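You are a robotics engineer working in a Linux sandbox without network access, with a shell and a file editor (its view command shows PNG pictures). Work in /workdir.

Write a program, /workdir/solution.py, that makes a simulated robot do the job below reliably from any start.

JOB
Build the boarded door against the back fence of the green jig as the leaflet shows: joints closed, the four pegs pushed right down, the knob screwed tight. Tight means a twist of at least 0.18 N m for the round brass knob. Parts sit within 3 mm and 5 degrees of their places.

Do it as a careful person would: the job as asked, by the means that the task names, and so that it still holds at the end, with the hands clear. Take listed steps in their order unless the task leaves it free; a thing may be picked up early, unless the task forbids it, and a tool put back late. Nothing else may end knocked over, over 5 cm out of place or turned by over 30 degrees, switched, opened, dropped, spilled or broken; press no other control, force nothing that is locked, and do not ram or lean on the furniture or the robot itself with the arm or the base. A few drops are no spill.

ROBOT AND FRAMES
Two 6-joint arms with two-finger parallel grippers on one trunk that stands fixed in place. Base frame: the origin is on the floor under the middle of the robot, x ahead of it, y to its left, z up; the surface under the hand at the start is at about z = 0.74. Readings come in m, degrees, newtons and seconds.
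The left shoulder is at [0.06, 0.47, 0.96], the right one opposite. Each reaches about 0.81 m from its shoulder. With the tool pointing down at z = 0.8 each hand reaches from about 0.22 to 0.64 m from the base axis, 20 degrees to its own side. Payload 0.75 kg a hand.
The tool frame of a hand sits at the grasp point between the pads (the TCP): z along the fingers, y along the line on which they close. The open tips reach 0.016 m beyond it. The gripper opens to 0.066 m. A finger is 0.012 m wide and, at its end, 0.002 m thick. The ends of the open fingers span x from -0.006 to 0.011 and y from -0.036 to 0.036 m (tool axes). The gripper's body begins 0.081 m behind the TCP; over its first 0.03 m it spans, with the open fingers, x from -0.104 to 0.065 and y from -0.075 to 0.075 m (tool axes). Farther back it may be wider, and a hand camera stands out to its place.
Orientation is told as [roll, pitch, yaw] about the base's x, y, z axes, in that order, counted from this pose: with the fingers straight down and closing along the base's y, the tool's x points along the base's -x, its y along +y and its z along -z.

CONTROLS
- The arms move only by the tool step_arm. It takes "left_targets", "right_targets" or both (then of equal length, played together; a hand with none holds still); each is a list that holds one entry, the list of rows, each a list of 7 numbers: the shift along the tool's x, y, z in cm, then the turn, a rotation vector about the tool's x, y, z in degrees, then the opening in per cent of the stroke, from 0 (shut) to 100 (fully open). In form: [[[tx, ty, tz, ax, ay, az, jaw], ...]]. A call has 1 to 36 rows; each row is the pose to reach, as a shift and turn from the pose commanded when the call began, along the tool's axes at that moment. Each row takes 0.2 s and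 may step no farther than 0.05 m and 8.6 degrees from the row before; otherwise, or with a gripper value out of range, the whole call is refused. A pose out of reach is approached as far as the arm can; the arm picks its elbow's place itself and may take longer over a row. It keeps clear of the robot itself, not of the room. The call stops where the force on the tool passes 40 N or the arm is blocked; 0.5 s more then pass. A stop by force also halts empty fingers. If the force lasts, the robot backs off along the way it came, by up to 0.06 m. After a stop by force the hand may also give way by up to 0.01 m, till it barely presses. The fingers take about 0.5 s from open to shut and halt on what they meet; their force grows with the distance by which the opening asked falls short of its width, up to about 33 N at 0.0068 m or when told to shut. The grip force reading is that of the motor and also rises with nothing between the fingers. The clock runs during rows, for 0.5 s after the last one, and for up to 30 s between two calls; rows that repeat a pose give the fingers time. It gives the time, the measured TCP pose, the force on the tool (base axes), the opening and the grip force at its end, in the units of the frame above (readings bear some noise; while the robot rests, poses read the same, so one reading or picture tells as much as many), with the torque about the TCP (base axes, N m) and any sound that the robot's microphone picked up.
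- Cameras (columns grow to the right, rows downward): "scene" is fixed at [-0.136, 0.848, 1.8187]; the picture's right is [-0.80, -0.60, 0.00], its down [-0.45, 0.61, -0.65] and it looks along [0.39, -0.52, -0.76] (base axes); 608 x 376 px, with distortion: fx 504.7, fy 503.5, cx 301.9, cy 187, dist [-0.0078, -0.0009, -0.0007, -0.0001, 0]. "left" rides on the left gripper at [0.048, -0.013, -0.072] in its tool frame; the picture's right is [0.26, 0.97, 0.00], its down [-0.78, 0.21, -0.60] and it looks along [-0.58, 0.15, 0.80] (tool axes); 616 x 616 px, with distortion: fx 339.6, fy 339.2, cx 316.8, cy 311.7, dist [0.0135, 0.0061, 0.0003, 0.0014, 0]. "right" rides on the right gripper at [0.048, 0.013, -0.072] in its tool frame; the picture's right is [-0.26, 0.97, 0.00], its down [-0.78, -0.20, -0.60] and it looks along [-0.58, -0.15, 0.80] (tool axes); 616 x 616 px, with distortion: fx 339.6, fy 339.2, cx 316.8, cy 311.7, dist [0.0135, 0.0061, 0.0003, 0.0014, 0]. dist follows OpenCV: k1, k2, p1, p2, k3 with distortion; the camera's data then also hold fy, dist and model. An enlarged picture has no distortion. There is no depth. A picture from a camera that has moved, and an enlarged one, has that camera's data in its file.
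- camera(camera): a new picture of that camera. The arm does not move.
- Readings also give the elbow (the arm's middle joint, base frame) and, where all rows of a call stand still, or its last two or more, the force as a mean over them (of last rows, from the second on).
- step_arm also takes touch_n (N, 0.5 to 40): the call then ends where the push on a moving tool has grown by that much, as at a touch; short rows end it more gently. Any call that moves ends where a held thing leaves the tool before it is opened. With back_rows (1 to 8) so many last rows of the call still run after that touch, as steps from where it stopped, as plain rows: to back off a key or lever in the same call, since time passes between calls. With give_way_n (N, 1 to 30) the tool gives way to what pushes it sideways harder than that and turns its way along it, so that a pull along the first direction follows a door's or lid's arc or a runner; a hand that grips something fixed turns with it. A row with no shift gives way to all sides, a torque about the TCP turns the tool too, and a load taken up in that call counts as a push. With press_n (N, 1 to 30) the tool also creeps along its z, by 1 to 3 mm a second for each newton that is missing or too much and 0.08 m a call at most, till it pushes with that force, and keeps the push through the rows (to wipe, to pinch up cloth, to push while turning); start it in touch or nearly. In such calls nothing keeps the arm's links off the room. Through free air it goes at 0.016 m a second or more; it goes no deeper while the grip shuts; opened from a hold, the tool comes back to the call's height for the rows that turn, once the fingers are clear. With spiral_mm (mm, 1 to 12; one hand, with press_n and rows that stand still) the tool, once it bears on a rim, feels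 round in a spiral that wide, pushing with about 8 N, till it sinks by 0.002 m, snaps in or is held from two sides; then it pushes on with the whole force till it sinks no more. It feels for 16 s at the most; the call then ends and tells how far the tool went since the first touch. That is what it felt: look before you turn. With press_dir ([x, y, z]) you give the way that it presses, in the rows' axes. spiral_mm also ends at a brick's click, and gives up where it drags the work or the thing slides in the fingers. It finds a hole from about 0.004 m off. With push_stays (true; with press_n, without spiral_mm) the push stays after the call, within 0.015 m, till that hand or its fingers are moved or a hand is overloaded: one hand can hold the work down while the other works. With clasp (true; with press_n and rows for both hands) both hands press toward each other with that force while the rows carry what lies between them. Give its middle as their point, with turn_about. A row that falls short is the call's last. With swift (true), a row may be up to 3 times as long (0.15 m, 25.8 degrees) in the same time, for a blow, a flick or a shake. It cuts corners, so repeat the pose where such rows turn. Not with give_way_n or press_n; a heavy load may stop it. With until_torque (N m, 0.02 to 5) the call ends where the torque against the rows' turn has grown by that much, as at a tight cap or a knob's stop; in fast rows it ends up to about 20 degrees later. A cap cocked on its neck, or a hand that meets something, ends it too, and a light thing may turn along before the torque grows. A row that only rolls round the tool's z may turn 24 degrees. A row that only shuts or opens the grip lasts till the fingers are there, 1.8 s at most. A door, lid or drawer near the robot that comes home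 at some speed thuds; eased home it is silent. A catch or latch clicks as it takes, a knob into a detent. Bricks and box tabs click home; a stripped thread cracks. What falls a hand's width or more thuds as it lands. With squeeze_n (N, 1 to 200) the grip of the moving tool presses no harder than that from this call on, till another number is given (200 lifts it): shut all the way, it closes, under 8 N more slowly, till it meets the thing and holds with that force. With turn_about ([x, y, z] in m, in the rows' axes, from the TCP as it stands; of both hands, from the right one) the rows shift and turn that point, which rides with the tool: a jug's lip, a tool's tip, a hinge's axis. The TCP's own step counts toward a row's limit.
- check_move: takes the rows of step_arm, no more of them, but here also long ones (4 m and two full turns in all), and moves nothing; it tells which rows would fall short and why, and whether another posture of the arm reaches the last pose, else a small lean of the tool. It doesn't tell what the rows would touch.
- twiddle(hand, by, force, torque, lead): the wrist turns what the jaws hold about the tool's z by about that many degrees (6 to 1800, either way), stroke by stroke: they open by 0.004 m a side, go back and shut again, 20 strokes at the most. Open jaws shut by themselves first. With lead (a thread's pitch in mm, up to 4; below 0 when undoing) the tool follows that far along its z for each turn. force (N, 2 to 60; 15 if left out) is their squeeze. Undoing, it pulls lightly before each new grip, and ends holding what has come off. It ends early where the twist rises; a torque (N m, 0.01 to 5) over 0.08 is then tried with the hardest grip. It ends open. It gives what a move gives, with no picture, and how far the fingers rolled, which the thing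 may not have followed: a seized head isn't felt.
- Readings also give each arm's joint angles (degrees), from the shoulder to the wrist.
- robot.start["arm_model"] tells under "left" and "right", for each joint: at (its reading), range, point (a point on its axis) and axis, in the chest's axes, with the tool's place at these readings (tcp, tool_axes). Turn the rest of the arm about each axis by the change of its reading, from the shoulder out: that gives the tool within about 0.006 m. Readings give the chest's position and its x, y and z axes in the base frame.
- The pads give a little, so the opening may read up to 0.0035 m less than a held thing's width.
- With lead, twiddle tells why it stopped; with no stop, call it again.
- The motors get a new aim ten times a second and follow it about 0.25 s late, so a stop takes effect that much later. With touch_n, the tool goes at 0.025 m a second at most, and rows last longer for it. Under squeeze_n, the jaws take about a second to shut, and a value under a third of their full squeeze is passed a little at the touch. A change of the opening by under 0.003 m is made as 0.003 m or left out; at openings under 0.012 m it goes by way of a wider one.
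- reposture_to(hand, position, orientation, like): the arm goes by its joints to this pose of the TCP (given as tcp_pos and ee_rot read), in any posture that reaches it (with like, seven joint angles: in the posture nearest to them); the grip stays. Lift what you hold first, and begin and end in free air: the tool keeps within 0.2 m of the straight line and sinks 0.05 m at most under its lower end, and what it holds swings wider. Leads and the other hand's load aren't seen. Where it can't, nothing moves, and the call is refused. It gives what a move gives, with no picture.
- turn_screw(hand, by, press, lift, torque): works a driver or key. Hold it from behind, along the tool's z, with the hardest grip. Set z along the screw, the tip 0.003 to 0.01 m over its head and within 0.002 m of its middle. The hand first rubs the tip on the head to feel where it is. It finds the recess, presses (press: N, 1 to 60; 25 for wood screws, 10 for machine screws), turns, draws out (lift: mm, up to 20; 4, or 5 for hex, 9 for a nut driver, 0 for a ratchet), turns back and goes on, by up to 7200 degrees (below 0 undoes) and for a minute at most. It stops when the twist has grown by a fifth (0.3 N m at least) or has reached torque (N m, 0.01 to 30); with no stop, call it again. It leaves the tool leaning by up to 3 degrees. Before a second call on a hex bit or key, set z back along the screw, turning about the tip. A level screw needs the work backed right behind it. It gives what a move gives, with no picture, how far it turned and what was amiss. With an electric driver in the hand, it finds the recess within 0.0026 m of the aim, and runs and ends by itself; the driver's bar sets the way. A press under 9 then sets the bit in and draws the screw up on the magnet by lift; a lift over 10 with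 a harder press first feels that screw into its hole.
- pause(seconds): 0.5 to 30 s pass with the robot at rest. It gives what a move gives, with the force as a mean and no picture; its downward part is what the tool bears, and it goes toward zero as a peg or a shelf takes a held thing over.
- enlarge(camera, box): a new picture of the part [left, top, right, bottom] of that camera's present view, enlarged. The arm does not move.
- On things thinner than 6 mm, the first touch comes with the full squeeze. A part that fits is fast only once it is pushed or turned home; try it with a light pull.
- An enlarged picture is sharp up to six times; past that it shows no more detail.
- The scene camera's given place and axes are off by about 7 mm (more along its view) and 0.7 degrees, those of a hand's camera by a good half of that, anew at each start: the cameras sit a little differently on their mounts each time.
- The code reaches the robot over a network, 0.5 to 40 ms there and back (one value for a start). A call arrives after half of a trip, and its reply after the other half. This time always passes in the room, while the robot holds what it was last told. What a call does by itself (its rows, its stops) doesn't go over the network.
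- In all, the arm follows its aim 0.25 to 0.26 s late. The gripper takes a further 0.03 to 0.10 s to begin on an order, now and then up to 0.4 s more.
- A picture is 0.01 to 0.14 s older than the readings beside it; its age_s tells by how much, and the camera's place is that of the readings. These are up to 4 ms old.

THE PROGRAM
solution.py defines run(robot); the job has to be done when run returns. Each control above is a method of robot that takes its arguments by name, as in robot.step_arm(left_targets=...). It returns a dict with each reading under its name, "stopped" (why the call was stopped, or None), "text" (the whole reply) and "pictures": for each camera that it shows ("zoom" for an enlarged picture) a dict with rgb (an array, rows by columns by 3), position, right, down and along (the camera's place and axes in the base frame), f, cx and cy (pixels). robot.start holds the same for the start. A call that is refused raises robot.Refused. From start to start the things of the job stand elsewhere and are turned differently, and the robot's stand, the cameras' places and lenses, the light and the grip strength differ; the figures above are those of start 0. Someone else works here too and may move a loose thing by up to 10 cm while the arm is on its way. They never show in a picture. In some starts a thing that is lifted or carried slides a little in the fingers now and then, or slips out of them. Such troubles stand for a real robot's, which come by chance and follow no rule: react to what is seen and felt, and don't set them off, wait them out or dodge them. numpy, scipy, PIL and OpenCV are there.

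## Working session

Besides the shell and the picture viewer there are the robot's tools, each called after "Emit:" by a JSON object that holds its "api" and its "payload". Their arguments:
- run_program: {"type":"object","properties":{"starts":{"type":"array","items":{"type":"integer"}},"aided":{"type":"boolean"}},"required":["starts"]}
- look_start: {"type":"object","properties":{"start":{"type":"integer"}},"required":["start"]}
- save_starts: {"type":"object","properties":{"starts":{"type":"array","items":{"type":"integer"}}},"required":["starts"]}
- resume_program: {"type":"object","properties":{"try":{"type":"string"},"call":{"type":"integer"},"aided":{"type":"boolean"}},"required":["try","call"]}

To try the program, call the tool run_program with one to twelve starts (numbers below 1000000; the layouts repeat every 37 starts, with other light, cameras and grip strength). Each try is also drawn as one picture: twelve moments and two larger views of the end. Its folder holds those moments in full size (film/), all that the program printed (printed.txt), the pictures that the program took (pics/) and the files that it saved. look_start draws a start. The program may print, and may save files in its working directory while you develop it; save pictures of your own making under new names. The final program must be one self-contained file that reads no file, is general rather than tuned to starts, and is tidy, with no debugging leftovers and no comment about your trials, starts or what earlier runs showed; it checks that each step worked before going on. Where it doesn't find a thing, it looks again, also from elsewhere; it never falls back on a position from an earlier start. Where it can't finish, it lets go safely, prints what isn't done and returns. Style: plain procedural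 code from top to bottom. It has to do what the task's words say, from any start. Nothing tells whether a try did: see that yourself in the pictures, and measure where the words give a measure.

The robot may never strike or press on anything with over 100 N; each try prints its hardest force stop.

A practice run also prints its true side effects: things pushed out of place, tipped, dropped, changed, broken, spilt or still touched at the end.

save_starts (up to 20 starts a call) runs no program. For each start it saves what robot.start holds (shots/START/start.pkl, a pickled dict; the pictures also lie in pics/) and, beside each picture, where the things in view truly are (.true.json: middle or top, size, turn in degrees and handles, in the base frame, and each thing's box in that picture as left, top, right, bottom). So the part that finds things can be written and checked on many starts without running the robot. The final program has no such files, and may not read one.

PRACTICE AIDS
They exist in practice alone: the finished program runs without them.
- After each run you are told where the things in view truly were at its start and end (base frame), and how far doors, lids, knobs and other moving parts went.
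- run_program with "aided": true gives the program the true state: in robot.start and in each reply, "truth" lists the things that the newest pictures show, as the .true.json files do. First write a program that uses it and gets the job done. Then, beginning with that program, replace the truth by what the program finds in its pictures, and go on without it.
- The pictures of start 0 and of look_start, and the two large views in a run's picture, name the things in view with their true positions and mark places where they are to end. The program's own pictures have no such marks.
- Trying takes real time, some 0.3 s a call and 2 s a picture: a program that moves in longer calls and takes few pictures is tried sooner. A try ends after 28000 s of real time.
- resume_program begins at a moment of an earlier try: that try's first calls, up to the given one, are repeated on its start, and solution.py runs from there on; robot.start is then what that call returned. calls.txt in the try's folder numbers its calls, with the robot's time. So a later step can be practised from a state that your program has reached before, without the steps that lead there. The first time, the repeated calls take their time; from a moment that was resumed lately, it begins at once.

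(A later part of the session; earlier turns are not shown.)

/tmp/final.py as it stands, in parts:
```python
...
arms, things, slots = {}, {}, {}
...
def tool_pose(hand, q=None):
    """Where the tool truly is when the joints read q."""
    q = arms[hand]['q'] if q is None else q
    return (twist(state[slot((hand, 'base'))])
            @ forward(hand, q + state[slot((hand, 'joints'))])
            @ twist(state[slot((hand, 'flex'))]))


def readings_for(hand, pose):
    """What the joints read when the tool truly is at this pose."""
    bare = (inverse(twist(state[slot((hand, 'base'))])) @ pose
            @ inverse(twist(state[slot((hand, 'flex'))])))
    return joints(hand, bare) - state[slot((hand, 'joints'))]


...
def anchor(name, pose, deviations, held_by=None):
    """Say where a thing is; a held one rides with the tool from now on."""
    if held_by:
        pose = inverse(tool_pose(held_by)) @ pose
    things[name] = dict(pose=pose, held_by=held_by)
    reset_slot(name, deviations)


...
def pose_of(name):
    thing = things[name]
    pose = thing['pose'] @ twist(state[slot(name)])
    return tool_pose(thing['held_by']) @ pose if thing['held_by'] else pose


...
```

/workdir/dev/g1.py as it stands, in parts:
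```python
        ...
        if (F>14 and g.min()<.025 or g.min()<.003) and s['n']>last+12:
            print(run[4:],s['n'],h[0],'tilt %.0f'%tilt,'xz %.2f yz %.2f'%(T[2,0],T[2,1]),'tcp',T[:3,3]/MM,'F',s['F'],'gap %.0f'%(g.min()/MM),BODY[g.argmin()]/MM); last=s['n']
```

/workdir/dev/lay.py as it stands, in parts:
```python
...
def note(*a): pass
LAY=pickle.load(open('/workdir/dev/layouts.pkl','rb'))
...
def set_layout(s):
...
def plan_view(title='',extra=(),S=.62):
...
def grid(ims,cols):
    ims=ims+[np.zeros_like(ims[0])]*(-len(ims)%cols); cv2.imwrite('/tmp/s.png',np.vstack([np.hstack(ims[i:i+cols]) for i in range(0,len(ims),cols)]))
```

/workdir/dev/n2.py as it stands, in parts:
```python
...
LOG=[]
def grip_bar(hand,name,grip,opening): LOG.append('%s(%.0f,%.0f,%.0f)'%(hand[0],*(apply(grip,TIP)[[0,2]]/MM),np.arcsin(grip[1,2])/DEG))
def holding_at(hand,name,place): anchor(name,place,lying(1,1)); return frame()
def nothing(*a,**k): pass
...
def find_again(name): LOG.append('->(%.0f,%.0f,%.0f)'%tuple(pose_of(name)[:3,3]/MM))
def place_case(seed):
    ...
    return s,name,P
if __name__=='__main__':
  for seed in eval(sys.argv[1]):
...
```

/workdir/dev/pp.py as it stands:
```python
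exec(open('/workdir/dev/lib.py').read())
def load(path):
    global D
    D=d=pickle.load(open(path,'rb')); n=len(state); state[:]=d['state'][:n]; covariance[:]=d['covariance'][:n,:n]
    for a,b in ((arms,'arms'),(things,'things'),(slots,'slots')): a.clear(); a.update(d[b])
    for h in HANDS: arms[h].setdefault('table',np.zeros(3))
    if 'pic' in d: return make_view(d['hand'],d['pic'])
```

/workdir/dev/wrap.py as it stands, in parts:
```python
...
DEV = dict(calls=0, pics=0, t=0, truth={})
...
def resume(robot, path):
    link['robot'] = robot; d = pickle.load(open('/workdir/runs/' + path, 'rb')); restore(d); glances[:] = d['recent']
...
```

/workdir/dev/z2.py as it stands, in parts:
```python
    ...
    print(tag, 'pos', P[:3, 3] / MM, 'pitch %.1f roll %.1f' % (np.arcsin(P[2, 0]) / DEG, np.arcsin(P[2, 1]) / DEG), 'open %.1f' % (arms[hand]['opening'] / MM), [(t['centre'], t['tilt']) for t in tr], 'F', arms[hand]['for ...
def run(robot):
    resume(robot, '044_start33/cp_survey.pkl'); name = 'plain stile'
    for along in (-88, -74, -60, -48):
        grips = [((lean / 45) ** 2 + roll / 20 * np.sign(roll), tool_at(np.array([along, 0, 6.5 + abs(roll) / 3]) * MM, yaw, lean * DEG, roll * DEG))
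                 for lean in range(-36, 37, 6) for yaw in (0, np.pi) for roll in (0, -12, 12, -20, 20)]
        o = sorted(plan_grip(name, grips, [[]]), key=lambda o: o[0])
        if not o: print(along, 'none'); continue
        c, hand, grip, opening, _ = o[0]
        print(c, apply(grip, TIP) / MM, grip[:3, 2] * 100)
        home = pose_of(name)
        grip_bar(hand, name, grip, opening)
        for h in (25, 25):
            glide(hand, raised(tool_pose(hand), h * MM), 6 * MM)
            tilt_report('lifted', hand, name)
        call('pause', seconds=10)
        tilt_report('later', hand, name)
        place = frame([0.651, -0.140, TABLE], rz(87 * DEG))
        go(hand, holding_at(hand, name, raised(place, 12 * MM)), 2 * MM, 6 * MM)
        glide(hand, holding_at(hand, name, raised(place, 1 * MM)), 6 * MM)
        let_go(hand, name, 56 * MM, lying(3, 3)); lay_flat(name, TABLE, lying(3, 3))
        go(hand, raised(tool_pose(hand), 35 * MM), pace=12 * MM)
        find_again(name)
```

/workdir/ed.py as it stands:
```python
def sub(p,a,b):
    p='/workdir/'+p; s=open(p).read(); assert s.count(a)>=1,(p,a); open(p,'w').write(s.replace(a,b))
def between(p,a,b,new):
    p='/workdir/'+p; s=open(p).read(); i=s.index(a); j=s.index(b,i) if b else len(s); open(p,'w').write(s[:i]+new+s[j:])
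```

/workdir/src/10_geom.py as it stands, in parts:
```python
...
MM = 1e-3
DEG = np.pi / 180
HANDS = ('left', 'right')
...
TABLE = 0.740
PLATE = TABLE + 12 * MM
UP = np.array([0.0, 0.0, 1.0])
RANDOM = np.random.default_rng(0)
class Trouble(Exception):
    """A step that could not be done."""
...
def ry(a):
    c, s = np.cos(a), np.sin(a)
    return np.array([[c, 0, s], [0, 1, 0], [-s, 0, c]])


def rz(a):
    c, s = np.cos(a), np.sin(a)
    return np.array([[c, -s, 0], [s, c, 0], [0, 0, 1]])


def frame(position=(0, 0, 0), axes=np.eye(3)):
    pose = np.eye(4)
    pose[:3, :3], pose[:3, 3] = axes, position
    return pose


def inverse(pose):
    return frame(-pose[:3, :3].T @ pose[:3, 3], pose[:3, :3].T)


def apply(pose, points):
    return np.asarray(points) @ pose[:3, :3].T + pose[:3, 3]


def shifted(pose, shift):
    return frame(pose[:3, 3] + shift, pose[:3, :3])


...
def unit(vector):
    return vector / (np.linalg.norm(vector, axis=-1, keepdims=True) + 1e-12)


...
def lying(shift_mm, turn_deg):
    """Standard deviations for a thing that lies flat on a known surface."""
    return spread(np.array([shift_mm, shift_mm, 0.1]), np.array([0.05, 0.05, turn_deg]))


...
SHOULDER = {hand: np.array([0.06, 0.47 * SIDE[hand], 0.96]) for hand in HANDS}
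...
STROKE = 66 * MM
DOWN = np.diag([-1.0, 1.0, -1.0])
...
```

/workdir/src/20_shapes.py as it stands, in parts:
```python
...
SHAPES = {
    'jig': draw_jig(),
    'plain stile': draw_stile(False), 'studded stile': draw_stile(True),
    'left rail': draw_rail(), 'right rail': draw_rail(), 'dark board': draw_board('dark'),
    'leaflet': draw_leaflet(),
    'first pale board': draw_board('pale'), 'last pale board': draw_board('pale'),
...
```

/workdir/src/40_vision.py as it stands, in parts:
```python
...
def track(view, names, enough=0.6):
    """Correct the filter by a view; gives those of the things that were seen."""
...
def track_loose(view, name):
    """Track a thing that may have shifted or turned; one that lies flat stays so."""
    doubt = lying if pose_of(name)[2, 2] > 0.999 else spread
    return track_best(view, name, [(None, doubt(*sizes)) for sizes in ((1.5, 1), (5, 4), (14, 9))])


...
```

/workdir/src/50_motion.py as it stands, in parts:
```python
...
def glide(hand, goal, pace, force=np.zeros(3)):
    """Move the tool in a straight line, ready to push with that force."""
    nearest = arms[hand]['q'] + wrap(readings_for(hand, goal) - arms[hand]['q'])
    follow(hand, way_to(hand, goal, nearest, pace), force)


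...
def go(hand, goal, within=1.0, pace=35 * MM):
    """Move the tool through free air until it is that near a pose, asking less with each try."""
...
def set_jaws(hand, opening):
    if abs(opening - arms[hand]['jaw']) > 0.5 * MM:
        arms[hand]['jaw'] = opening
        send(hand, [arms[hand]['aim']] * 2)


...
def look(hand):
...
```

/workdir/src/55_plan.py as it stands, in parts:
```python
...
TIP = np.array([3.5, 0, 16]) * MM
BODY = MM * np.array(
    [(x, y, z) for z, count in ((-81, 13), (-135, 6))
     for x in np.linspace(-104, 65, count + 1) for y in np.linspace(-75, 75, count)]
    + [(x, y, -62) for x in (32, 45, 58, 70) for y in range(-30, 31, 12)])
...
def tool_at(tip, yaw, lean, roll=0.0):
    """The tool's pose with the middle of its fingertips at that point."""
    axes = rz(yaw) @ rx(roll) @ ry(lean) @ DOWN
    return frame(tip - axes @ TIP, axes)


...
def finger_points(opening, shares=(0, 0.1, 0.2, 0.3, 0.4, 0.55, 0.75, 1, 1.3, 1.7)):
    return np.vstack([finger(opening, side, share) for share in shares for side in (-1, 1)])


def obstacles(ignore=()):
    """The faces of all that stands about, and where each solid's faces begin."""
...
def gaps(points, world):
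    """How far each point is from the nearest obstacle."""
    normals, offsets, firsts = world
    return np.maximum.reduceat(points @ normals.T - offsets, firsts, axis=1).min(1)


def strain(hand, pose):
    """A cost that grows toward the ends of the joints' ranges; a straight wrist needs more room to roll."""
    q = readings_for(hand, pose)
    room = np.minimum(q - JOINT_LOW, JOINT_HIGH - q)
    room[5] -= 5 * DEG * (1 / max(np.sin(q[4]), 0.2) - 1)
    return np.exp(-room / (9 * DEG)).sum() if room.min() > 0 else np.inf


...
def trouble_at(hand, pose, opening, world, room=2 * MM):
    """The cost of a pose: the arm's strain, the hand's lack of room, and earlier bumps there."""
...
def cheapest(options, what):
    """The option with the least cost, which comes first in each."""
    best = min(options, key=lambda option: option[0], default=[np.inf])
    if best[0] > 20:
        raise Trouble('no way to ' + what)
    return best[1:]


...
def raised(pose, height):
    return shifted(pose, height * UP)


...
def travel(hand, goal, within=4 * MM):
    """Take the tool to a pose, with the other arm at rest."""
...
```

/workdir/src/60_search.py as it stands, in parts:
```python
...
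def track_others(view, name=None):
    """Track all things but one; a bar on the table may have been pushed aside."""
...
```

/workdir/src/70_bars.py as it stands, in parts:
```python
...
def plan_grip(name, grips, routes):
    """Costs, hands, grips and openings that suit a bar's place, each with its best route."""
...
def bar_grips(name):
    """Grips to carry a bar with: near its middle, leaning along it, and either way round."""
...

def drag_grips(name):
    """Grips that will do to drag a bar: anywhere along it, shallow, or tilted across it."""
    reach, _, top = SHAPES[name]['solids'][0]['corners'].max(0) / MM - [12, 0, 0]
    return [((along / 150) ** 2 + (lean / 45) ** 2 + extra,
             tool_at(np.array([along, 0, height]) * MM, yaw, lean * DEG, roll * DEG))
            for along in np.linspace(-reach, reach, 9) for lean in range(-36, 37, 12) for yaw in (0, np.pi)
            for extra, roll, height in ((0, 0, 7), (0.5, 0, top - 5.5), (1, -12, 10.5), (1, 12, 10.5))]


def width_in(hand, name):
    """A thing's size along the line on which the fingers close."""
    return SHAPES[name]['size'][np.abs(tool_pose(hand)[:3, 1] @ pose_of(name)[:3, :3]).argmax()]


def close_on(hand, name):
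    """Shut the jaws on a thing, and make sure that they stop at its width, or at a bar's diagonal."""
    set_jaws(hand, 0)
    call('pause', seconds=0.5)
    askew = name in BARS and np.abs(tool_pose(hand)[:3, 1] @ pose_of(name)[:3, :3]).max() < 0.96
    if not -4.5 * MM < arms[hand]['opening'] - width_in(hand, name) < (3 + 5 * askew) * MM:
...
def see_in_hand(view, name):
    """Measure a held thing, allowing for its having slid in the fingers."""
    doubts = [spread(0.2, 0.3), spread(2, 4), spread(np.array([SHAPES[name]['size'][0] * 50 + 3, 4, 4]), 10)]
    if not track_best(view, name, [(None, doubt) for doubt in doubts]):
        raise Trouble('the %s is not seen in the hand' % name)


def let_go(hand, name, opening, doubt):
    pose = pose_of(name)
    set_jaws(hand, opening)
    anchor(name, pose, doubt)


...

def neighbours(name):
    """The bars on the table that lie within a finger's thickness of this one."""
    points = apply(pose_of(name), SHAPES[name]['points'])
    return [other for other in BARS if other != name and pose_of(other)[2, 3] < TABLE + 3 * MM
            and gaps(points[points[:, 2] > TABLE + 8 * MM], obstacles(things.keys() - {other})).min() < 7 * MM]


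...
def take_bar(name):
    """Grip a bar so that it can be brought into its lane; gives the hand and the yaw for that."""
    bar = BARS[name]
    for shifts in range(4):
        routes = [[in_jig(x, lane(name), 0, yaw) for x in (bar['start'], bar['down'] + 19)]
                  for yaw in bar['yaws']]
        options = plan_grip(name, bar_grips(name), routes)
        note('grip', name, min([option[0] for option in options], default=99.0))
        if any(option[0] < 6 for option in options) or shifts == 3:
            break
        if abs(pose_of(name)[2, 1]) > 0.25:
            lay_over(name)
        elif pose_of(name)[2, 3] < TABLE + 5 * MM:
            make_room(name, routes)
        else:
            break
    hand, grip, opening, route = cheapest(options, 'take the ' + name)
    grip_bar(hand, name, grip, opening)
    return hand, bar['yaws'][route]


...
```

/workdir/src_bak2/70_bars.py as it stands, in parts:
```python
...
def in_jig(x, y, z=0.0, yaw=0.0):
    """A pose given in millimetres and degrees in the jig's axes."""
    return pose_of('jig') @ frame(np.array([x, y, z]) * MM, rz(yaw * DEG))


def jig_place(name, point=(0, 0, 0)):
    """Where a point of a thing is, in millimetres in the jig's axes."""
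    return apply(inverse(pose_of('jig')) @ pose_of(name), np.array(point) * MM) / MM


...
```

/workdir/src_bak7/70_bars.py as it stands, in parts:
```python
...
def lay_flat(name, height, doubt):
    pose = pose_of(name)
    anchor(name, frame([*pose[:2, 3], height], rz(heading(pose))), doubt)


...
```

```bash
cd /workdir && export OMP_NUM_THREADS=1 && cat > dev/n3.py <<'E'
exec(open('/workdir/dev/lay.py').read())
import json
L=dict(enumerate(LAY)) if isinstance(LAY,list) else dict(LAY)
for s in range(20,36):
    T={}
    for f in glob.glob('/workdir/shots/%d/pics/*.true.json'%s):
        d=json.load(open(f))
        for t in (d if isinstance(d,list) else d.get('things',d)): T[(t['name'],tuple(t['centre']))]=t
    L[s]=list(T.values())
rows=[]
for s,T in L.items():
    for t in T:
        if any(w in t['name'] for w in ('stile','rail','board','peg','knob')) and 'lattice' not in t['name']:
            c=np.array(t['centre']); h=min(HANDS,key=lambda h:np.linalg.norm((c-SHOULDER[h])[:2])); d=(c-SHOULDER[h])[:2]
            y=t['yaw']+90*('rail' in t['name']); a=abs((y-np.degrees(np.arctan2(d[1],d[0]))+90)%180-90)
            rows.append((np.linalg.norm(d),s,t['name'],c[:2],a))
rows.sort(key=lambda r:-r[0])
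print('bars'); [print('%.3f'%r[0],r[1],r[2],r[3]*1e3,'off radial %.0f'%r[4]) for r in rows if 'peg' not in r[2] and 'knob' not in r[2] and r[0]>.55]
print('small'); [print('%.3f'%r[0],r[1],r[2],r[3]*1e3) for r in rows if ('peg' in r[2] or 'knob' in r[2]) and r[0]>.655]
print(LAY[0][0])
E
python3 dev/n3.py; python3 - <<'E'
import pickle
d=pickle.load(open('/workdir/shots/33/start.pkl','rb'))
for j in d['arm_model']['right']['joints'] if 'joints' in d['arm_model']['right'] else d['arm_model']['right']: print(j)
E
```

```text
bars
0.708 21 door rail [761. 372.] off radial 42
0.700 18 plain stile [748. 340.] off radial 60
0.687 33 plain stile [ 647. -113.] off radial 55
0.650 26 door rail [ 701. -362.] off radial 55
0.597 16 studded stile [ 578. -173.] off radial 30
0.583 13 plain stile [570. 187.] off radial 34
0.575 17 plain stile [539. 152.] off radial 32
0.571 3 studded stile [468. -70.] off radial 42
0.563 16 plain stile [560. 211.] off radial 25
small
0.707 23 walnut peg [742. 282.]
0.707 0 brass knob rose [ 677. -125.]
0.707 25 walnut peg [743. 289.]
0.701 16 brass knob rose [ 730. -263.]
0.688 0 knob block [ 671. -154.]
0.687 16 knob block [ 724. -292.]
0.683 5 walnut peg [731. 343.]
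0.680 19 walnut peg [693. 221.]
0.678 12 walnut peg [661. 156.]
0.677 7 walnut peg [727. 353.]
0.674 16 round brass knob [ 718. -322.]
0.670 24 walnut peg [727. 402.]
0.670 0 round brass knob [ 665. -183.]
0.666 9 brass knob rose [ 695. -268.]
0.664 12 brass knob rose [ 686. -248.]
0.662 1 walnut peg [688. 260.]
0.661 14 brass knob rose [ 704. -319.]
0.661 10 walnut peg [712. 360.]
0.661 29 walnut peg [699. 302.]
0.660 4 brass knob rose [ 667. -210.]
0.655 12 walnut peg [693. 301.]
{'name': 'plain stile', 'centre': [0.47, 0.273, 0.75], 'size': [0.26, 0.04, 0.02], 'yaw': 2.0, 'tilt': 0, 'foot_top_z': [0.74, 0.76]}
at
range
point
axis
slides
tcp
tool_axes
```

```bash
cd /workdir && export OMP_NUM_THREADS=1 && python3 - <<'E'
import pickle
d=pickle.load(open('/workdir/shots/33/start.pkl','rb'))
for k,v in d['arm_model']['right'].items(): print(k,v)
E
cat > dev/n4.py <<'E'
exec(open('/workdir/dev/lay.py').read())
set_layout(0)
for tilt in (0,12,20,30,40,45,50,55):
    out=[]
    for lim in (np.inf,1.5,0.8):
        r=max([r for r in np.arange(.5,.8,.002) if strain('left',tool_at(np.array([.06+r,.47,TABLE+.008]),0,-tilt*DEG))<lim]+[r for r in np.arange(.5,.8,.002) if strain('left',tool_at(np.array([.06+r,.47,TABLE+.008]),0,tilt*DEG))<lim]); out.append('%.3f'%r)
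    print(tilt,out,readings_for('left',tool_at(np.array([.06+float(out[0]),.47,TABLE+.008]),0,-tilt*DEG))/DEG)
E
python3 dev/n4.py
```

```text
at [28.18, -1.4, 0.0, 95.27, -0.09, 87.29, 27.92]
range [[-175.0, 175.0], [-104.0, 70.0], [0.0, 0.0], [2.0, 178.0], [-175.0, 175.0], [-105.0, 126.0], [-175.0, 175.0]]
point [[0.06, -0.47, -0.048], [0.06, -0.47, 0.0], [0.06, -0.47, 0.0], [0.106, -0.4454, 0.3014], [0.2819, -0.3511, 0.2879], [0.3698, -0.304, 0.2811], [0.3681, -0.3051, 0.1764]]
axis [[0.0, 0.0, 1.0], [-0.4722, 0.8815, 0.0], [0.0, 0.0, 0.0], [-0.4722, 0.8815, 0.0], [0.8795, 0.4712, -0.0674], [-0.4723, 0.8814, -0.0016], [-0.017, -0.0109, -0.9998]]
slides [False, False, False, False, False, False, False]
tcp [0.3665, -0.3062, 0.0814]
tool_axes [[-0.9999, -0.0037, 0.0163], [-0.0039, 0.9999, -0.0108], [-0.0162, -0.0109, -0.9998]]
0 ['0.590', '0.588', '0.576'] [ 0.   66.94 34.4   0.   78.66  0.  ]
12 ['0.634', '0.632', '0.620'] [ 0.   66.9  35.26  0.   65.84  0.  ]
20 ['0.660', '0.660', '0.648'] [ 0.   66.38 37.86  0.   55.77  0.  ]
30 ['0.690', '0.690', '0.678'] [ 0.   66.38 40.9   0.   42.72  0.  ]Traceback (most recent call last):
  File "/workdir/dev/n4.py", line 6, in <module>
    r=max([r for r in np.arange(.5,.8,.002) if strain('left',tool_at(np.array([.06+r,.47,TABLE+.008]),0,-tilt*DEG))<lim]+[r for r in np.arange(.5,.8,.002) if strain('left',tool_at(np.array([.06+r,.47,TABLE+.008]),0,tilt*DEG))<lim]); out.append('%.3f'%r)
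ValueError: max() iterable argument is empty
```

```bash
cd /workdir && python3 - <<'E'
s=open('dev/z2.py').read()
s=s[:s.index('def run(robot)')]+'''def truth_of(name):
    c = pose_of(name)[:2, 3]; t = min(DEV['seen'], key=lambda t: np.linalg.norm(c - t['centre'][:2])); return t['centre'], t['yaw'], t['tilt']
def run(robot):
    resume(robot, '044_start33/cp_survey.pkl'); hand = 'right'
    for name, along, move, force, flip in (('plain stile', -30, (0, -25), 8, 0), ('right rail', 0, (-30, -30), 8, 0), ('last pale board', -50, (-40, 0), 8, 1), ('right rail', 0, (0, -30), 4, 1)):
        top = apply(pose_of(name), [along * MM, 0, SHAPES[name]['size'][2]])
        out = top - SHOULDER[hand]; b = np.arctan2(out[1], out[0])
        lean = 38 if name == 'plain stile' else 30
        axes = rz(b) @ ry(-lean * DEG) @ rz(np.pi * flip * 0) @ DOWN
        tips = finger_points(0, [0]) @ axes.T
        low = tips[tips[:, 2] < tips[:, 2].min() + 0.3 * MM].mean(0)
        pose = frame(top - low, axes)
        print(name, 'cost', trouble_at(hand, pose, 0, obstacles([name])), readings_for(hand, pose) / DEG)
        travel(hand, raised(pose, 30 * MM)); v = look(hand); track(v, [name]); print(' before', truth_of(name))
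        set_jaws(hand, 0)
        go(hand, raised(pose, 4 * MM), 1.5 * MM, 6 * MM)
        glide(hand, pose, 2 * MM, -force * UP); print(' F', arms[hand]['force'], (tool_pose(hand) - pose)[:3, 3] / MM)
        way = np.r_[move, 0] * MM
        glide(hand, shifted(pose, way), 4 * MM, -force * UP + 0.5 * force * unit(way)); print(' F', arms[hand]['force'], (tool_pose(hand) - pose)[:3, 3] / MM)
        go(hand, raised(tool_pose(hand), 35 * MM), pace=8 * MM); set_jaws(hand, STROKE)
        look(hand); print(' after', truth_of(name))
        anchor(name, shifted(pose_of(name), way), lying(5, 5)); find_again(name)
'''
open('dev/z3.py','w').write(s)
E
./mk z3
```

```text
(no output)
```

Emit:
{"api": "resume_program", "payload": {"try": "044_start33", "call": 129, "aided": true}}

```text
start 33: the program crashed; ended at 1573 s after 404 calls; force stops 1, the hardest at 49 N; side effects: lat strip rack was pushed out of place; lat strip4 is still touched; picture: runs/047_start33/film.png
truly, at the start (base frame, m): plain stile middle [0.647, -0.113, 0.75], turned -94.0 degrees; studded stile middle [0.518, -0.503, 0.758], turned 164.0 degrees; door rail middle [0.427, 0.201, 0.75], turned -96.0 degrees; door rail middle [0.409, -0.222, 0.75], turned 94.0 degrees; pale door board middle [0.436, 0.337, 0.748], turned -6.0 degrees; dark door board middle [0.46, 0.423, 0.748], turned 5.0 degrees; pale door board middle [0.504, -0.407, 0.748], turned -3.0 degrees; walnut peg middle [0.611, 0.367, 0.757], turned 32.0 degrees; walnut peg middle [0.623, 0.31, 0.764], turned -104.0 degrees; walnut peg middle [0.615, 0.277, 0.764], turned -104.0 degrees; walnut peg middle [0.606, 0.244, 0.764], turned -104.0 degrees; brass knob rose middle [0.648, -0.309, 0.768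], turned -88.0 degrees; round brass knob middle [0.65, -0.368, 0.781], turned -88.0 degrees; knob block middle [0.649, -0.338, 0.755], turned -88.0 degrees
truly, at the end (base frame, m): plain stile middle [0.65, -0.127, 0.75], turned -94.0 degrees; studded stile middle [0.472, -0.49, 0.758], turned 159.0 degrees; door rail middle [0.427, 0.201, 0.75], turned -96.0 degrees; door rail middle [0.403, -0.227, 0.75], turned 94.0 degrees; pale door board middle [0.436, 0.337, 0.748], turned -6.0 degrees; dark door board middle [0.46, 0.423, 0.748], turned 5.0 degrees; pale door board middle [0.504, -0.407, 0.748], turned -3.0 degrees; walnut peg middle [0.611, 0.367, 0.757], turned 32.0 degrees; walnut peg middle [0.623, 0.31, 0.764], turned -104.0 degrees; walnut peg middle [0.615, 0.277, 0.764], turned -104.0 degrees; walnut peg middle [0.606, 0.244, 0.764], turned -104.0 degrees; brass knob rose middle [0.648, -0.309, 0.768], turned -88.0 degrees; round brass knob middle [0.65, -0.368, 0.781], turned -88.0 degrees; short lattice strip middle [0.483, -0.774, 0.759], turned 0.0 degrees; short lattice strip middle [0.482, -0.805, 0.758], turned 0.0 degrees; strip rack middle [0.483, -0.822, 0.747], turned -90.0 degrees
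5]
 F [ 2.8  0.7 -3.3] [-36.3 -40.9  -8.5]
 after ([0.403, -0.227, 0.75], 94.0, 0)
last pale board cost inf [  8.5  33.  108.8  -6.4   7.7   5.9]
 before ([0.504, -0.407, 0.748], -3.0, 0)
 F [-5.7 -1.7  3.1] [ 95.7 249.  102.9]
 F [-6.6 -1.5  1.6] [ 75.  216.2  90.5]
 after ([0.504, -0.407, 0.748], -3.0, 0)
right rail cost inf [  37.3   24.3  126.9 -164.5    2.1  164.3]
 before ([0.403, -0.227, 0.75], 94.0, 0)
 F [ 5.   0.2 -1.8] [  46.3 -201.    11.6]
 F [ 5.3 -0.9 -2.6] [  24.3 -222.3   20.6]
 after ([0.403, -0.227, 0.75], 94.0, 0)
Traceback (most recent call last):
  File "solution.py", line 2592, in run
    anchor(name, shifted(pose_of(name), way), lying(5, 5)); find_again(name)
                                                            ~~~~~~~~~~^^^^^^
  File "solution.py", line 1522, in find_again
    find(other)
    ~~~~^^^^^^^
  File "solution.py", line 1499, in find
    if (confirm_small if name in (*PEGS, 'rose', 'knob') else confirm_large)(name, guess):
       ~~~~~~~~~~~~~~~~~~~~~~~~~~~~~~~~~~~~~~~~~~~~~~~~~~~~~~~~~~~~~~~~~~~~~^^^^^^^^^^^^^
  File "solution.py", line 1430, in confirm_large
    view = look_at(corners_of(name), 0.12 + 0.4 * SHAPES[name]['size'][0], 65 * DEG, bearing)
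  File "solution.py", line 1124, in look_at
    travel(hand, pose, 0.02)
    ~~~~~~^^^^^^^^^^^^^^^^^^
  File "solution.py", line 1091, in travel
    cruise(hand, goal)
    ~~~~~~^^^^^^^^^^^^
  File "solution.py", line 1081, in cruise
    follow(hand, min(options, key=lambda option: option[0])[1])
    ~~~~~~^^^^^^^^^^^^^^^^^^^^^^^^^^^^^^^^^^^^^^^^^^^^^^^^^^^^^
  File "solution.py", line 885, in follow
    send(hand, aims)
    ~~~~^^^^^^^^^^^^
  File "solution.py", line 2554, in send
    try: _send(h, aims)
         ~~~~~^^^^^^^^^
  File "solution.py", line 840, in send
    play(hand, [untwist(inverse(rows[first]) @ pose) for pose in rows[first + 1:first + 21]])
    ~~~~^^^^^^^^^^^^^^^^^^^^^^^^^^^^^^^^^^^^^^^^^^^^^^^^^^^^^^^^^^^^^^^^^^^^^^^^^^^^^^^^^^^^^
  File "solution.py", line 828, in play
    raise Trouble('the %s arm stopped: %s' % (hand, stopped))
<run_path>.Trouble: the right arm stopped: stopped in row 3 (right hand): the force on the tool passed its limit at 49 N (the readings are from after the stop); the commanded pose is now the measured one
```

```bash
cd /workdir && head -12 runs/047_start33/printed.txt; sed -n 1,45p runs/047_start33/trace.txt | cut -c1-170
```

```text
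plain stile cost 0.6305819027412658 [30.7 56.6 62.  -4.6 23.2  3.9]
 before ([0.647, -0.113, 0.75], -94.0, 0)
 F [-4.5 -1.9 17. ] [0.3 1.3 1.9]
 F [6.1 6.8 7.3] [  1.5 -27.1   2.1]
 after ([0.65, -0.127, 0.75], -94.0, 0)
right rail cost inf [  37.2   25.   125.  -147.9    0.9  147.3]
 before ([0.409, -0.222, 0.75], 94.0, 0)
 F [-2.2  0.2 13. ] [2.2 0.5 2.5]
 F [ 2.8  0.7 -3.3] [-36.3 -40.9  -8.5]
 after ([0.403, -0.227, 0.75], 94.0, 0)
last pale board cost inf [  8.5  33.  108.8  -6.4   7.7   5.9]
 before ([0.504, -0.407, 0.748], -3.0, 0)
c132 t406 glide right [ 640.1 -145.7  807.8] miss [1.6 0.5 1.5] 0.4 F [-2.7 -2.1  0.9] o 65.9
c133 t406   v133 ps:0.82 /5
c133 t406     err ps(0.7,0.4)
c135 t410 glide right [ 640.1 -145.7  781.8] miss [ 1.1 -1.7 -0.7] 0.1 F [-7.6 -4.5  2.2] o 0.0
c136 t411 glide right [ 640.1 -145.7  781.8] miss [ 0.7 -0.   5.6] 0.7 F [ 5.9  3.8 -3.2] o 0.0
c137 t412 glide right [ 640.1 -145.7  781.8] miss [-2.4  0.6 -1.8] 0.3 F [-7.2 -4.2  1.8] o 0.0
c138 t413 glide right [ 640.1 -145.7  781.8] miss [-1.5  0.9 -1.2] 0.5 F [-7.7 -4.7  1.4] o 0.0
c139 t414 glide right [ 640.1 -145.7  777.8] miss [0.3 1.3 1.9] 0.5 F [-4.5 -1.9 17. ] o 0.0
c140 t417 glide right [ 640.1 -170.7  777.8] miss [ 1.5 -2.1  2.1] 0.8 F [6.1 6.8 7.3] o 0.0
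c141 t418 glide right [ 641.6 -172.7  814.8] miss [ 0.1 -1.7 -1.4] 0.3 F [ 7.6  3.6 -3.8] o 0.0
c144 t422 glide right [ 641.7 -175.4  822. ] miss [ 1.1  0.6 -0.1] 0.5 F [ 0.6 -0.8 -2.7] o 65.9
c146 t426   v146 j:0.77 /0
c146 t426   v146 ps:0.86 /3
c148 t433 glide right [ 405.6 -224.1  808. ] miss [ 0.8 -0.3  0.2] 0.5 F [ 1.8 -0.2  2.3] o 65.9
c149 t433   v149 rr:0.85 /10
c149 t433     err rr(-2.7,-1.7)
c153 t447 glide right [ 405.6 -224.1  782. ] miss [2.5 1.3 1.1] 0.2 F [-3.2 -2.3  3.1] o 0.0
c155 t456 glide right [ 405.6 -224.1  782. ] miss [1.2 2.6 2.7] 0.6 F [ 2.7  1.  -1.8] o 0.0
c157 t463 glide right [ 405.6 -224.1  782. ] miss [ 0.8  0.6 -0.4] 0.5 F [0.5 0.9 0.3] o 0.0
c169 t516 glide right [ 405.6 -224.1  778. ] miss [2.2 0.5 2.5] 0.6 F [-2.2  0.2 13. ] o 0.0
c171 t525 glide right [ 375.6 -254.1  778. ] miss [ -6.3 -10.9  -8.5] 2.7 F [ 2.8  0.7 -3.3] o 0.0
c176 t546 glide right [ 369.3 -265.   804.6] miss [1.9 1.7 1.1] 0.9 F [-0.7  1.  -1.1] o 0.0
c179 t550 glide right [ 372.5 -262.7  822.5] miss [1.3 1.4 1.1] 1.0 F [-0.2  0.6 -2.8] o 65.9
c183 t556 glide right [ 320.6 -221.9  899.3] miss [ 23.7 -47.3 -53. ] 66.4 F [-3.1 -0.3 -0.8] o 65.9
c185 t562 glide right [ 320.6 -221.9  899.3] miss [ 19.4 -42.9 -52. ] 66.3 F [-0.2  0.6 -2.1] o 65.9
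c187 t568 glide right [ 320.6 -221.9  899.3] miss [ 19.8 -43.4 -53. ] 66.9 F [-1.  -0.4 -2. ] o 65.9
c189 t574 glide right [ 320.6 -221.9  899.3] miss [ 20.2 -42.4 -51.7] 66.8 F [-0.5 -0.2 -1.7] o 65.9
c191 t579 glide right [ 320.6 -221.9  899.3] miss [ 20.2 -43.2 -52.2] 66.6 F [ 1.2  2.1 -2.8] o 65.9
c193 t585 glide right [ 320.6 -221.9  899.3] miss [ 19.2 -42.5 -52.4] 66.9 F [ 0.7  0.9 -3.1] o 65.9
c194 t585   v194 j:0.95 /4
c194 t585   v194 rr:0.78 /42
c194 t585   v194 rr:0.77 /20
c197 t597 glide right [ 551.3 -411.5  804. ] miss [ 79.6 242.9 114.1] 66.4 F [-7.  -2.   1.8] o 65.9
c199 t604 glide right [ 551.3 -411.5  804. ] miss [ 79.4 243.8 114.3] 66.0 F [-4.6 -0.9  1.5] o 65.9
c201 t610 glide right [ 551.3 -411.5  804. ] miss [ 80.2 243.4 115.4] 66.4 F [-7.6 -2.2  1.3] o 65.9
c203 t617 glide right [ 551.3 -411.5  804. ] miss [ 79.7 243.9 115.5] 66.2 F [-6.5 -1.5  1.2] o 65.9
c205 t623 glide right [ 551.3 -411.5  804. ] miss [ 79.8 243.6 113.8] 66.3 F [-6.  -2.4  1.6] o 65.9
c207 t630 glide right [ 551.3 -411.5  804. ] miss [ 78.4 242.9 113.4] 66.1 F [-7.1 -1.9  1.3] o 65.9
c215 t655 glide right [ 551.3 -411.5  778. ] miss [ 91.3 250.7 118.5] 65.9 F [-5.3 -1.8  2.6] o 0.0
c221 t678 glide right [ 551.3 -411.5  778. ] miss [ 90.7 252.3 117.1] 66.2 F [-6.6 -1.7  0.9] o 0.0
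c227 t702 glide right [ 551.3 -411.5  778. ] miss [ 90.8 251.  119. ] 66.5 F [-5.4 -2.1  1.3] o 0.0
c233 t726 glide right [ 551.3 -411.5  778. ] miss [ 90.8 252.8 118.1] 66.4 F [-7.4 -2.7  1.5] o 0.0
c239 t749 glide right [ 551.3 -411.5  778. ] miss [ 90.3 252.  118.9] 66.2 F [-7.1 -2.   2. ] o 0.0
c245 t773 glide right [ 551.3 -411.5  778. ] miss [ 91.8 251.3 118.1] 66.2 F [-6.9 -3.   1.9] o 0.0
c260 t837 glide right [ 551.3 -411.5  774. ] miss [ 95.7 249.  102.9] 64.8 F [-5.7 -1.7  3.1] o 0.0
```

```bash
cd /workdir && export OMP_NUM_THREADS=1 && python3 - <<'E'
from ed import *
f='src/70_bars.py'
import subprocess
print(subprocess.run("grep -n 'def drag_grips\|def plan_shift\|def make_room\|def grip_bar\|def neighbours\|def width_in' src/*.py",shell=True,capture_output=True,text=True).stdout)
between(f,'def drag_grips(name):','def width_in(','''def drag_grips(name):
    """Grips that will do to drag a bar: anywhere along it, shallow, or tilted across it."""
    reach, _, top = SHAPES[name]['solids'][0]['corners'].max(0) / MM - [12, 0, 0]
    holds = [(0, 0, 7), (0.5, 0, top - 5.5)]
    holds += [(extra, side * roll, height) for extra, roll, height in ((1, 12, 8.2), (1.3, 12, 10.5), (1.6, 17, 10.4))
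              for side in (-1, 1) if height + 0.36 * roll < top - 1]
    return [((along / 150) ** 2 + (lean / 45) ** 2 + extra,
             tool_at(np.array([along, 0, height + abs(lean) / 14 * bool(roll)]) * MM, yaw, lean * DEG, roll * DEG))
            for along in (0, *np.outer([15, 30, 44, (44 + reach) / 2, reach], [1, -1]).ravel())
            for lean in range(-48, 49, 12) for yaw in (0, np.pi) for extra, roll, height in holds]


def firm(grip):
    """Whether a grip is deep enough, and near enough to a bar's middle, to lift it."""
    along, _, height = apply(grip, TIP) / MM
    return abs(along) < 50 and height < 12.5


''')
between(f,'def grip_bar(','def neighbours(','''def reach_for(hand, name, grip, opening):
    """Check from above that a bar is still there, and bring the fingers down to it."""
    across = (pose_of(name) @ grip)[:3, 1]
    above = unit(UP - across[2] * across)
    travel(hand, shifted(pose_of(name) @ grip, 45 * MM * above))
    set_jaws(hand, opening)
    view = look(hand)
    track_others(view, name)
    if not track_loose(view, name):
        raise Trouble('the %s is not there' % name)
    go(hand, shifted(pose_of(name) @ grip, 20 * MM * above), 1.2 * MM)
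    go(hand, pose_of(name) @ grip, 2 * MM, 12 * MM)


def grip_bar(hand, name, grip, opening):
    reach_for(hand, name, grip, opening)
    close_on(hand, name)


def has_room(name, places, world):
    """Whether a bar is clear of the other things at all these places, or no nearer to them than now."""
    outline = SHAPES[name]['points'][SHAPES[name]['points'][:, 2] == 0] + 6 * MM * UP
    least = min(gaps(apply(pose_of(name), outline), world).min() - 0.5 * MM, 5 * MM)
    return all(gaps(apply(place, outline), world).min() > least for place in places)


def plan_shift(hand, name, grip, routes):
    """A cost and a place where a bar has room and is in easy reach: a free drag away, or on the jig's plate."""
    world, pose, options = obstacles([name]), pose_of(name), []
    beside = MM * np.array([(x, y, 8) for x in (-48, 0, 48) for y in (-30, 30)])
    next_grips = [(taker, other) for taker in HANDS for cost, other in bar_grips(name)[::3]
                  if cost + min(sum(strain(taker, place @ other) for place in route) for route in routes) < 2.5]

    def dragged(move):
        pivot = (pose @ grip)[:3, 3]
        return frame(pivot + [*move[:2], 0], rz(move[2])) @ frame(-pivot) @ pose

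    moves = RANDOM.normal(size=(3000, 3)) * [0.1, 0.1, 35 * DEG] * RANDOM.uniform(0.05, 1.1, (3000, 1))
    places = [(np.linalg.norm(move * [10, 10, 1]), dragged(move), move) for move in moves]
    if routes[0] and firm(grip):
        places += [(3 + (grip[0, 3] / 0.04) ** 2, in_jig(x, y, 0, yaw), None)
                   for x, y, yaw in RANDOM.uniform([-200, -70, -180], [-100, 70, 180], (600, 3))]
    for cost, place, move in places:
        x, y, _ = (place - pose_of('jig'))[:3, 3]
        effort = strain(hand, place @ grip)
        if x > -0.27 and abs(y) < max(0.48, abs(jig_place(name)[1]) * MM) and effort < 1.5:
            cost += 8 - gaps(apply(place, beside), world).min() / MM + 2 * effort * (move is None)
            cost += 3 * min([strain(taker, place @ other) for taker, other in next_grips]
                            + [15 * np.linalg.norm(place[:3, 3] - SHOULDER[hand])])
            options.append((cost, place, move))
    for cost, place, move in sorted(options, key=lambda option: option[0]):
        way = [place] if move is None else [dragged(share * move) for share in np.linspace(1, 0, 25)]
        if has_room(name, way, world) and all(trouble_at(hand, step @ grip, 44 * MM, world, 0) < 4 for step in way):
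            return cost, place
    return np.inf, None


def plan_rake(name):
    """The hand, its hold behind a bar's far edge, the pull, and the place that the bar should come to."""
    world, pose, options = obstacles([name]), pose_of(name), []
    half, _, top = SHAPES[name]['solids'][0]['corners'].max(0)
    hand = min(HANDS, key=lambda hand: np.linalg.norm(pose[:3, 3] - SHOULDER[hand]))
    x, y, _ = apply(inverse(pose), SHOULDER[hand])
    side, outward = -np.sign(y), np.arctan2(-y, -x)

    def pulled(along, length):
        slide = (SHAPES[name]['size'][0] / 4) ** 2
        share = -side * length / (along ** 2 + slide)
        return pose @ frame([0, share * slide, 0], rz(share * along))

    for along in np.linspace(-1, 1, 7) * (half - 15 * MM):
        lengths = np.arange(10, 90, 10) * MM
        free = [length for count, length in enumerate(lengths, 1)
                if has_room(name, [pulled(along, step) for step in lengths[:count]], world)]
        for _ in range(400 * bool(free)):
            bearing, lean, spin = RANDOM.uniform([-25, 20, -120], [25, 54, 120]) * DEG
            axes = rz(outward + bearing) @ ry(-lean) @ rz(spin) @ DOWN
            tips = finger_points(0, np.linspace(0, 0.6, 25)) @ axes.T
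            lift = top - 4.5 * MM - tips[:, 2].min()
            low = tips[tips[:, 2] + lift < top]
            nose = low[np.argmin(side * low[:, 1])]
            hold = frame([along - nose[0], side * 22 * MM - nose[1], lift], axes)
            length = RANDOM.choice(free)
            pull = -side * length * pose[:3, 1]
            cost = sum(trouble_at(hand, shifted(pose @ hold, share * pull), 0, world) for share in (0, 0.5, 1))
            options.append((cost + 6 - 70 * length, hand, hold, pull, pulled(along, length)))
    return cheapest(options, 'reach the ' + name)


def rake(name):
    """Pull a bar nearer with shut fingertips, when it lies too far off for any grip."""
    hand, hold, pull, place = plan_rake(name)
    reach_for(hand, name, hold, 0)
    glide(hand, shifted(pose_of(name) @ hold, pull - MM * UP), 4 * MM, unit(pull) - UP)
    anchor(name, place, lying(5, 5))
    go(hand, raised(tool_pose(hand), 35 * MM), pace=12 * MM)
    find_again(name)


def make_room(name, routes):
    """Bring a bar that lies hard against something, or far off, to a better place."""
    options = sorted((option for option in plan_grip(name, drag_grips(name), [[]]) if option[0] < 20),
                     key=lambda option: option[0])
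    options = options[:1] + [option for option in options if firm(option[2]) and not firm(options[0][2])][:1]
    plans = [(*plan_shift(hand, name, grip, routes), cost, hand, grip, opening)
             for cost, hand, grip, opening, _ in options]
    if all(plan[1] is None for plan in plans):
        return rake(name)
    _, place, _, hand, grip, opening = min(plans, key=lambda plan: plan[0] + plan[2])
    note('drag', hand, grip[:3, 3] / MM, opening / MM, (place - pose_of(name))[:3, 3] / MM)
    grip_bar(hand, name, grip, opening)
    ground = PLATE if place[2, 3] > TABLE + 6 * MM else TABLE
    if ground == PLATE:
        glide(hand, raised(tool_pose(hand), 55 * MM), 8 * MM)
        see_in_hand(look(hand), name)
        travel(hand, holding_at(hand, name, raised(place, 15 * MM)))
        see_in_hand(look(hand), name)
    glide(hand, holding_at(hand, name, raised(place, 1.2 * MM)), 6 * MM)
    let_go(hand, name, 56 * MM, lying(3, 3))
    lay_flat(name, ground, lying(3, 3))
    go(hand, raised(tool_pose(hand), 35 * MM), pace=12 * MM)
    find_again(name)


''')
sub(f,"    for shifts in range(4):\n","    for shifts in range(6):\n")
sub(f,"or shifts == 3:","or shifts == 5:")
sub('dev/n2.py',"def holding_at","def reach_for(hand,name,grip,opening): LOG.append('RAKE%s(%.0f,%.0f)'%(hand[0],grip[0,3]/MM,np.arccos(-grip[2,2])/DEG))\ndef holding_at")
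E
S="6,12,20,26,32,56,58,62,68,13,25,43,83,85,89,34,44"; (timeout 250 python3 dev/n2.py "[$S][::2]" > /tmp/a.txt 2>&1 & timeout 250 python3 dev/n2.py "[$S][1::2]" > /tmp/b.txt 2>&1; wait); cat /tmp/a.txt /tmp/b.txt | cut -c1-300
```

```text
src/70_bars.py:31:def drag_grips(name):
src/70_bars.py:40:def width_in(hand, name):
src/70_bars.py:100:def grip_bar(hand, name, grip, opening):
src/70_bars.py:115:def plan_shift(hand, name, grip, routes):
src/70_bars.py:148:def make_room(name, routes):
src/70_bars.py:165:def neighbours(name):

6 8 first pale board [770. 416.] -77 ok RAKEl(-79,48) ->(761,414,740) l(-77,11,10) ->(682,427,740) l(0,8,-0) 20s
20 17 left rail [ 689. -249.] -79 ok RAKEr(47,30) ->(679,-251,740) r(0,11,17) ->(408,43,752) l(48,7,0) 12s
32 17 left rail [ 707. -257.] 122 ok RAKEr(55,36) ->(698,-262,740) r(30,12,-11) ->(396,-48,752) l(48,7,0) 18s
58 10 right rail [ 749. -394.] 110 ok RAKEr(40,44) ->(743,-396,740) RAKEr(-26,48) ->(730,-403,740) RAKEr(-40,38) ->(716,-406,740) r(-44,11,-17) ->(734,-442,740) r(-48,8,-0) 15s
68 9 first pale board [ 647. -130.] 91 ok r(-44,10,-11) ->(422,-64,752) r(0,7,0) 14s
25 10 left rail [ 737. -417.] 81 ok RAKEr(-52,47) ->(728,-415,740) r(-48,12,-11) ->(453,51,752) l(48,7,0) 7s
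83 14 right rail [647. -83.] 92 FAIL no way to reach the right rail  3s
89 17 dark board [ 672. -178.] -86 ok RAKEr(54,34) ->(667,-179,740) r(44,10,11) ->(397,-60,752) r(0,7,0) 25s
44 13 plain stile [600.  53.] 88 ok l(81,12,-11) ->(583,192,740) l(15,8,0) 11s
12 12 left rail [ 754. -337.] 65 ok r(-48,12,-15) ->(400,21,752) l(48,7,0) 2s
26 17 first pale board [ 694. -240.] -72 FAIL no way to reach the first pale board RAKEr(-33,37) ->(687,-242,740) RAKEr(27,34) ->(672,-248,740) 12s
56 7 last pale board [721. 245.] -140 ok RAKEl(78,32) ->(706,263,740) l(15,8,0) 5s
62 8 dark board [ 632. -164.] -67 ok RAKEr(66,32) ->(613,-172,740) r(15,8,0) 10s
13 17 studded stile [751. 397.] 94 ok RAKEl(75,45) ->(718,395,740) l(81,7,0) ->(595,444,740) l(0,7,0) 31s
43 10 dark board [771. 492.] 100 FAIL no way to reach the dark board  4s
85 14 plain stile [756. 376.] 83 FAIL no way to reach the plain stile  5s
34 1 plain stile [ 762. -422.] 140 ok r(44,12,-11) ->(398,9,752) l(15,8,0) 6s
<stdin>:4: SyntaxWarning: invalid escape sequence '\|'
```

```bash
cd /workdir && export OMP_NUM_THREADS=1 && cat > dev/n5.py <<'E'
src=open('/workdir/dev/n2.py').read(); exec(src[:src.index("if __name__")])
ims=[]
_ch=cheapest
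def cheapest(o,w):
    o=sorted(o,key=lambda o:o[0])
    for c,h,hold,pull,place in o[:2]:
        T=pose_of(name)@hold; W=obstacles([name])
        print(seed,'%.1f'%c,'len %.0f'%(np.linalg.norm(pull)/MM),'along %.0f'%(hold[0,3]/MM),'tilt %.0f'%(np.arccos(-T[2,2])/DEG),'strain %.1f %.1f'%(strain(h,T),strain(h,shifted(T,pull))),'body %.0f %.0f'%tuple(gaps(apply(X,BODY),W).min()/MM for X in (T,shifted(T,pull))),'fingers %.0f %.0f'%tuple(gaps(apply(X,finger_points(0)),W).min()/MM for X in (T,shifted(T,pull))))
    if not o: print(seed,'no options')
for seed in eval(sys.argv[1]):
    s,name,P=place_case(seed); plan_rake(name); ims.append(plan_view('%d %s'%(seed,name),S=.5))
grid(ims,3)
E
python3 dev/n5.py "83,26,43,85,58,6"
```

```text
83 no options
26 8.6 len 10 along 3 tilt 35 strain 1.2 0.8 body 17 15 fingers 7 9
26 8.7 len 20 along -83 tilt 38 strain 1.3 0.8 body 14 15 fingers 9 9
43 inf len 30 along -65 tilt 30 strain inf inf body 30 24 fingers 9 9
43 inf len 80 along -71 tilt 47 strain inf inf body 8 -1 fingers 9 9
85 inf len 20 along -117 tilt 43 strain inf 1.4 body 5 -5 fingers 16 16
85 inf len 50 along -107 tilt 26 strain inf inf body -14 -1 fingers 16 16
58 16.0 len 10 along 48 tilt 42 strain 1.2 0.9 body 2 9 fingers 15 6
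58 16.8 len 10 along 33 tilt 45 strain 1.3 1.0 body 4 4 fingers 16 14
6 7.7 len 30 along -80 tilt 45 strain 1.4 1.2 body 20 20 fingers 9 9
6 7.7 len 30 along -79 tilt 46 strain 1.4 1.2 body 18 18 fingers 9 9
```

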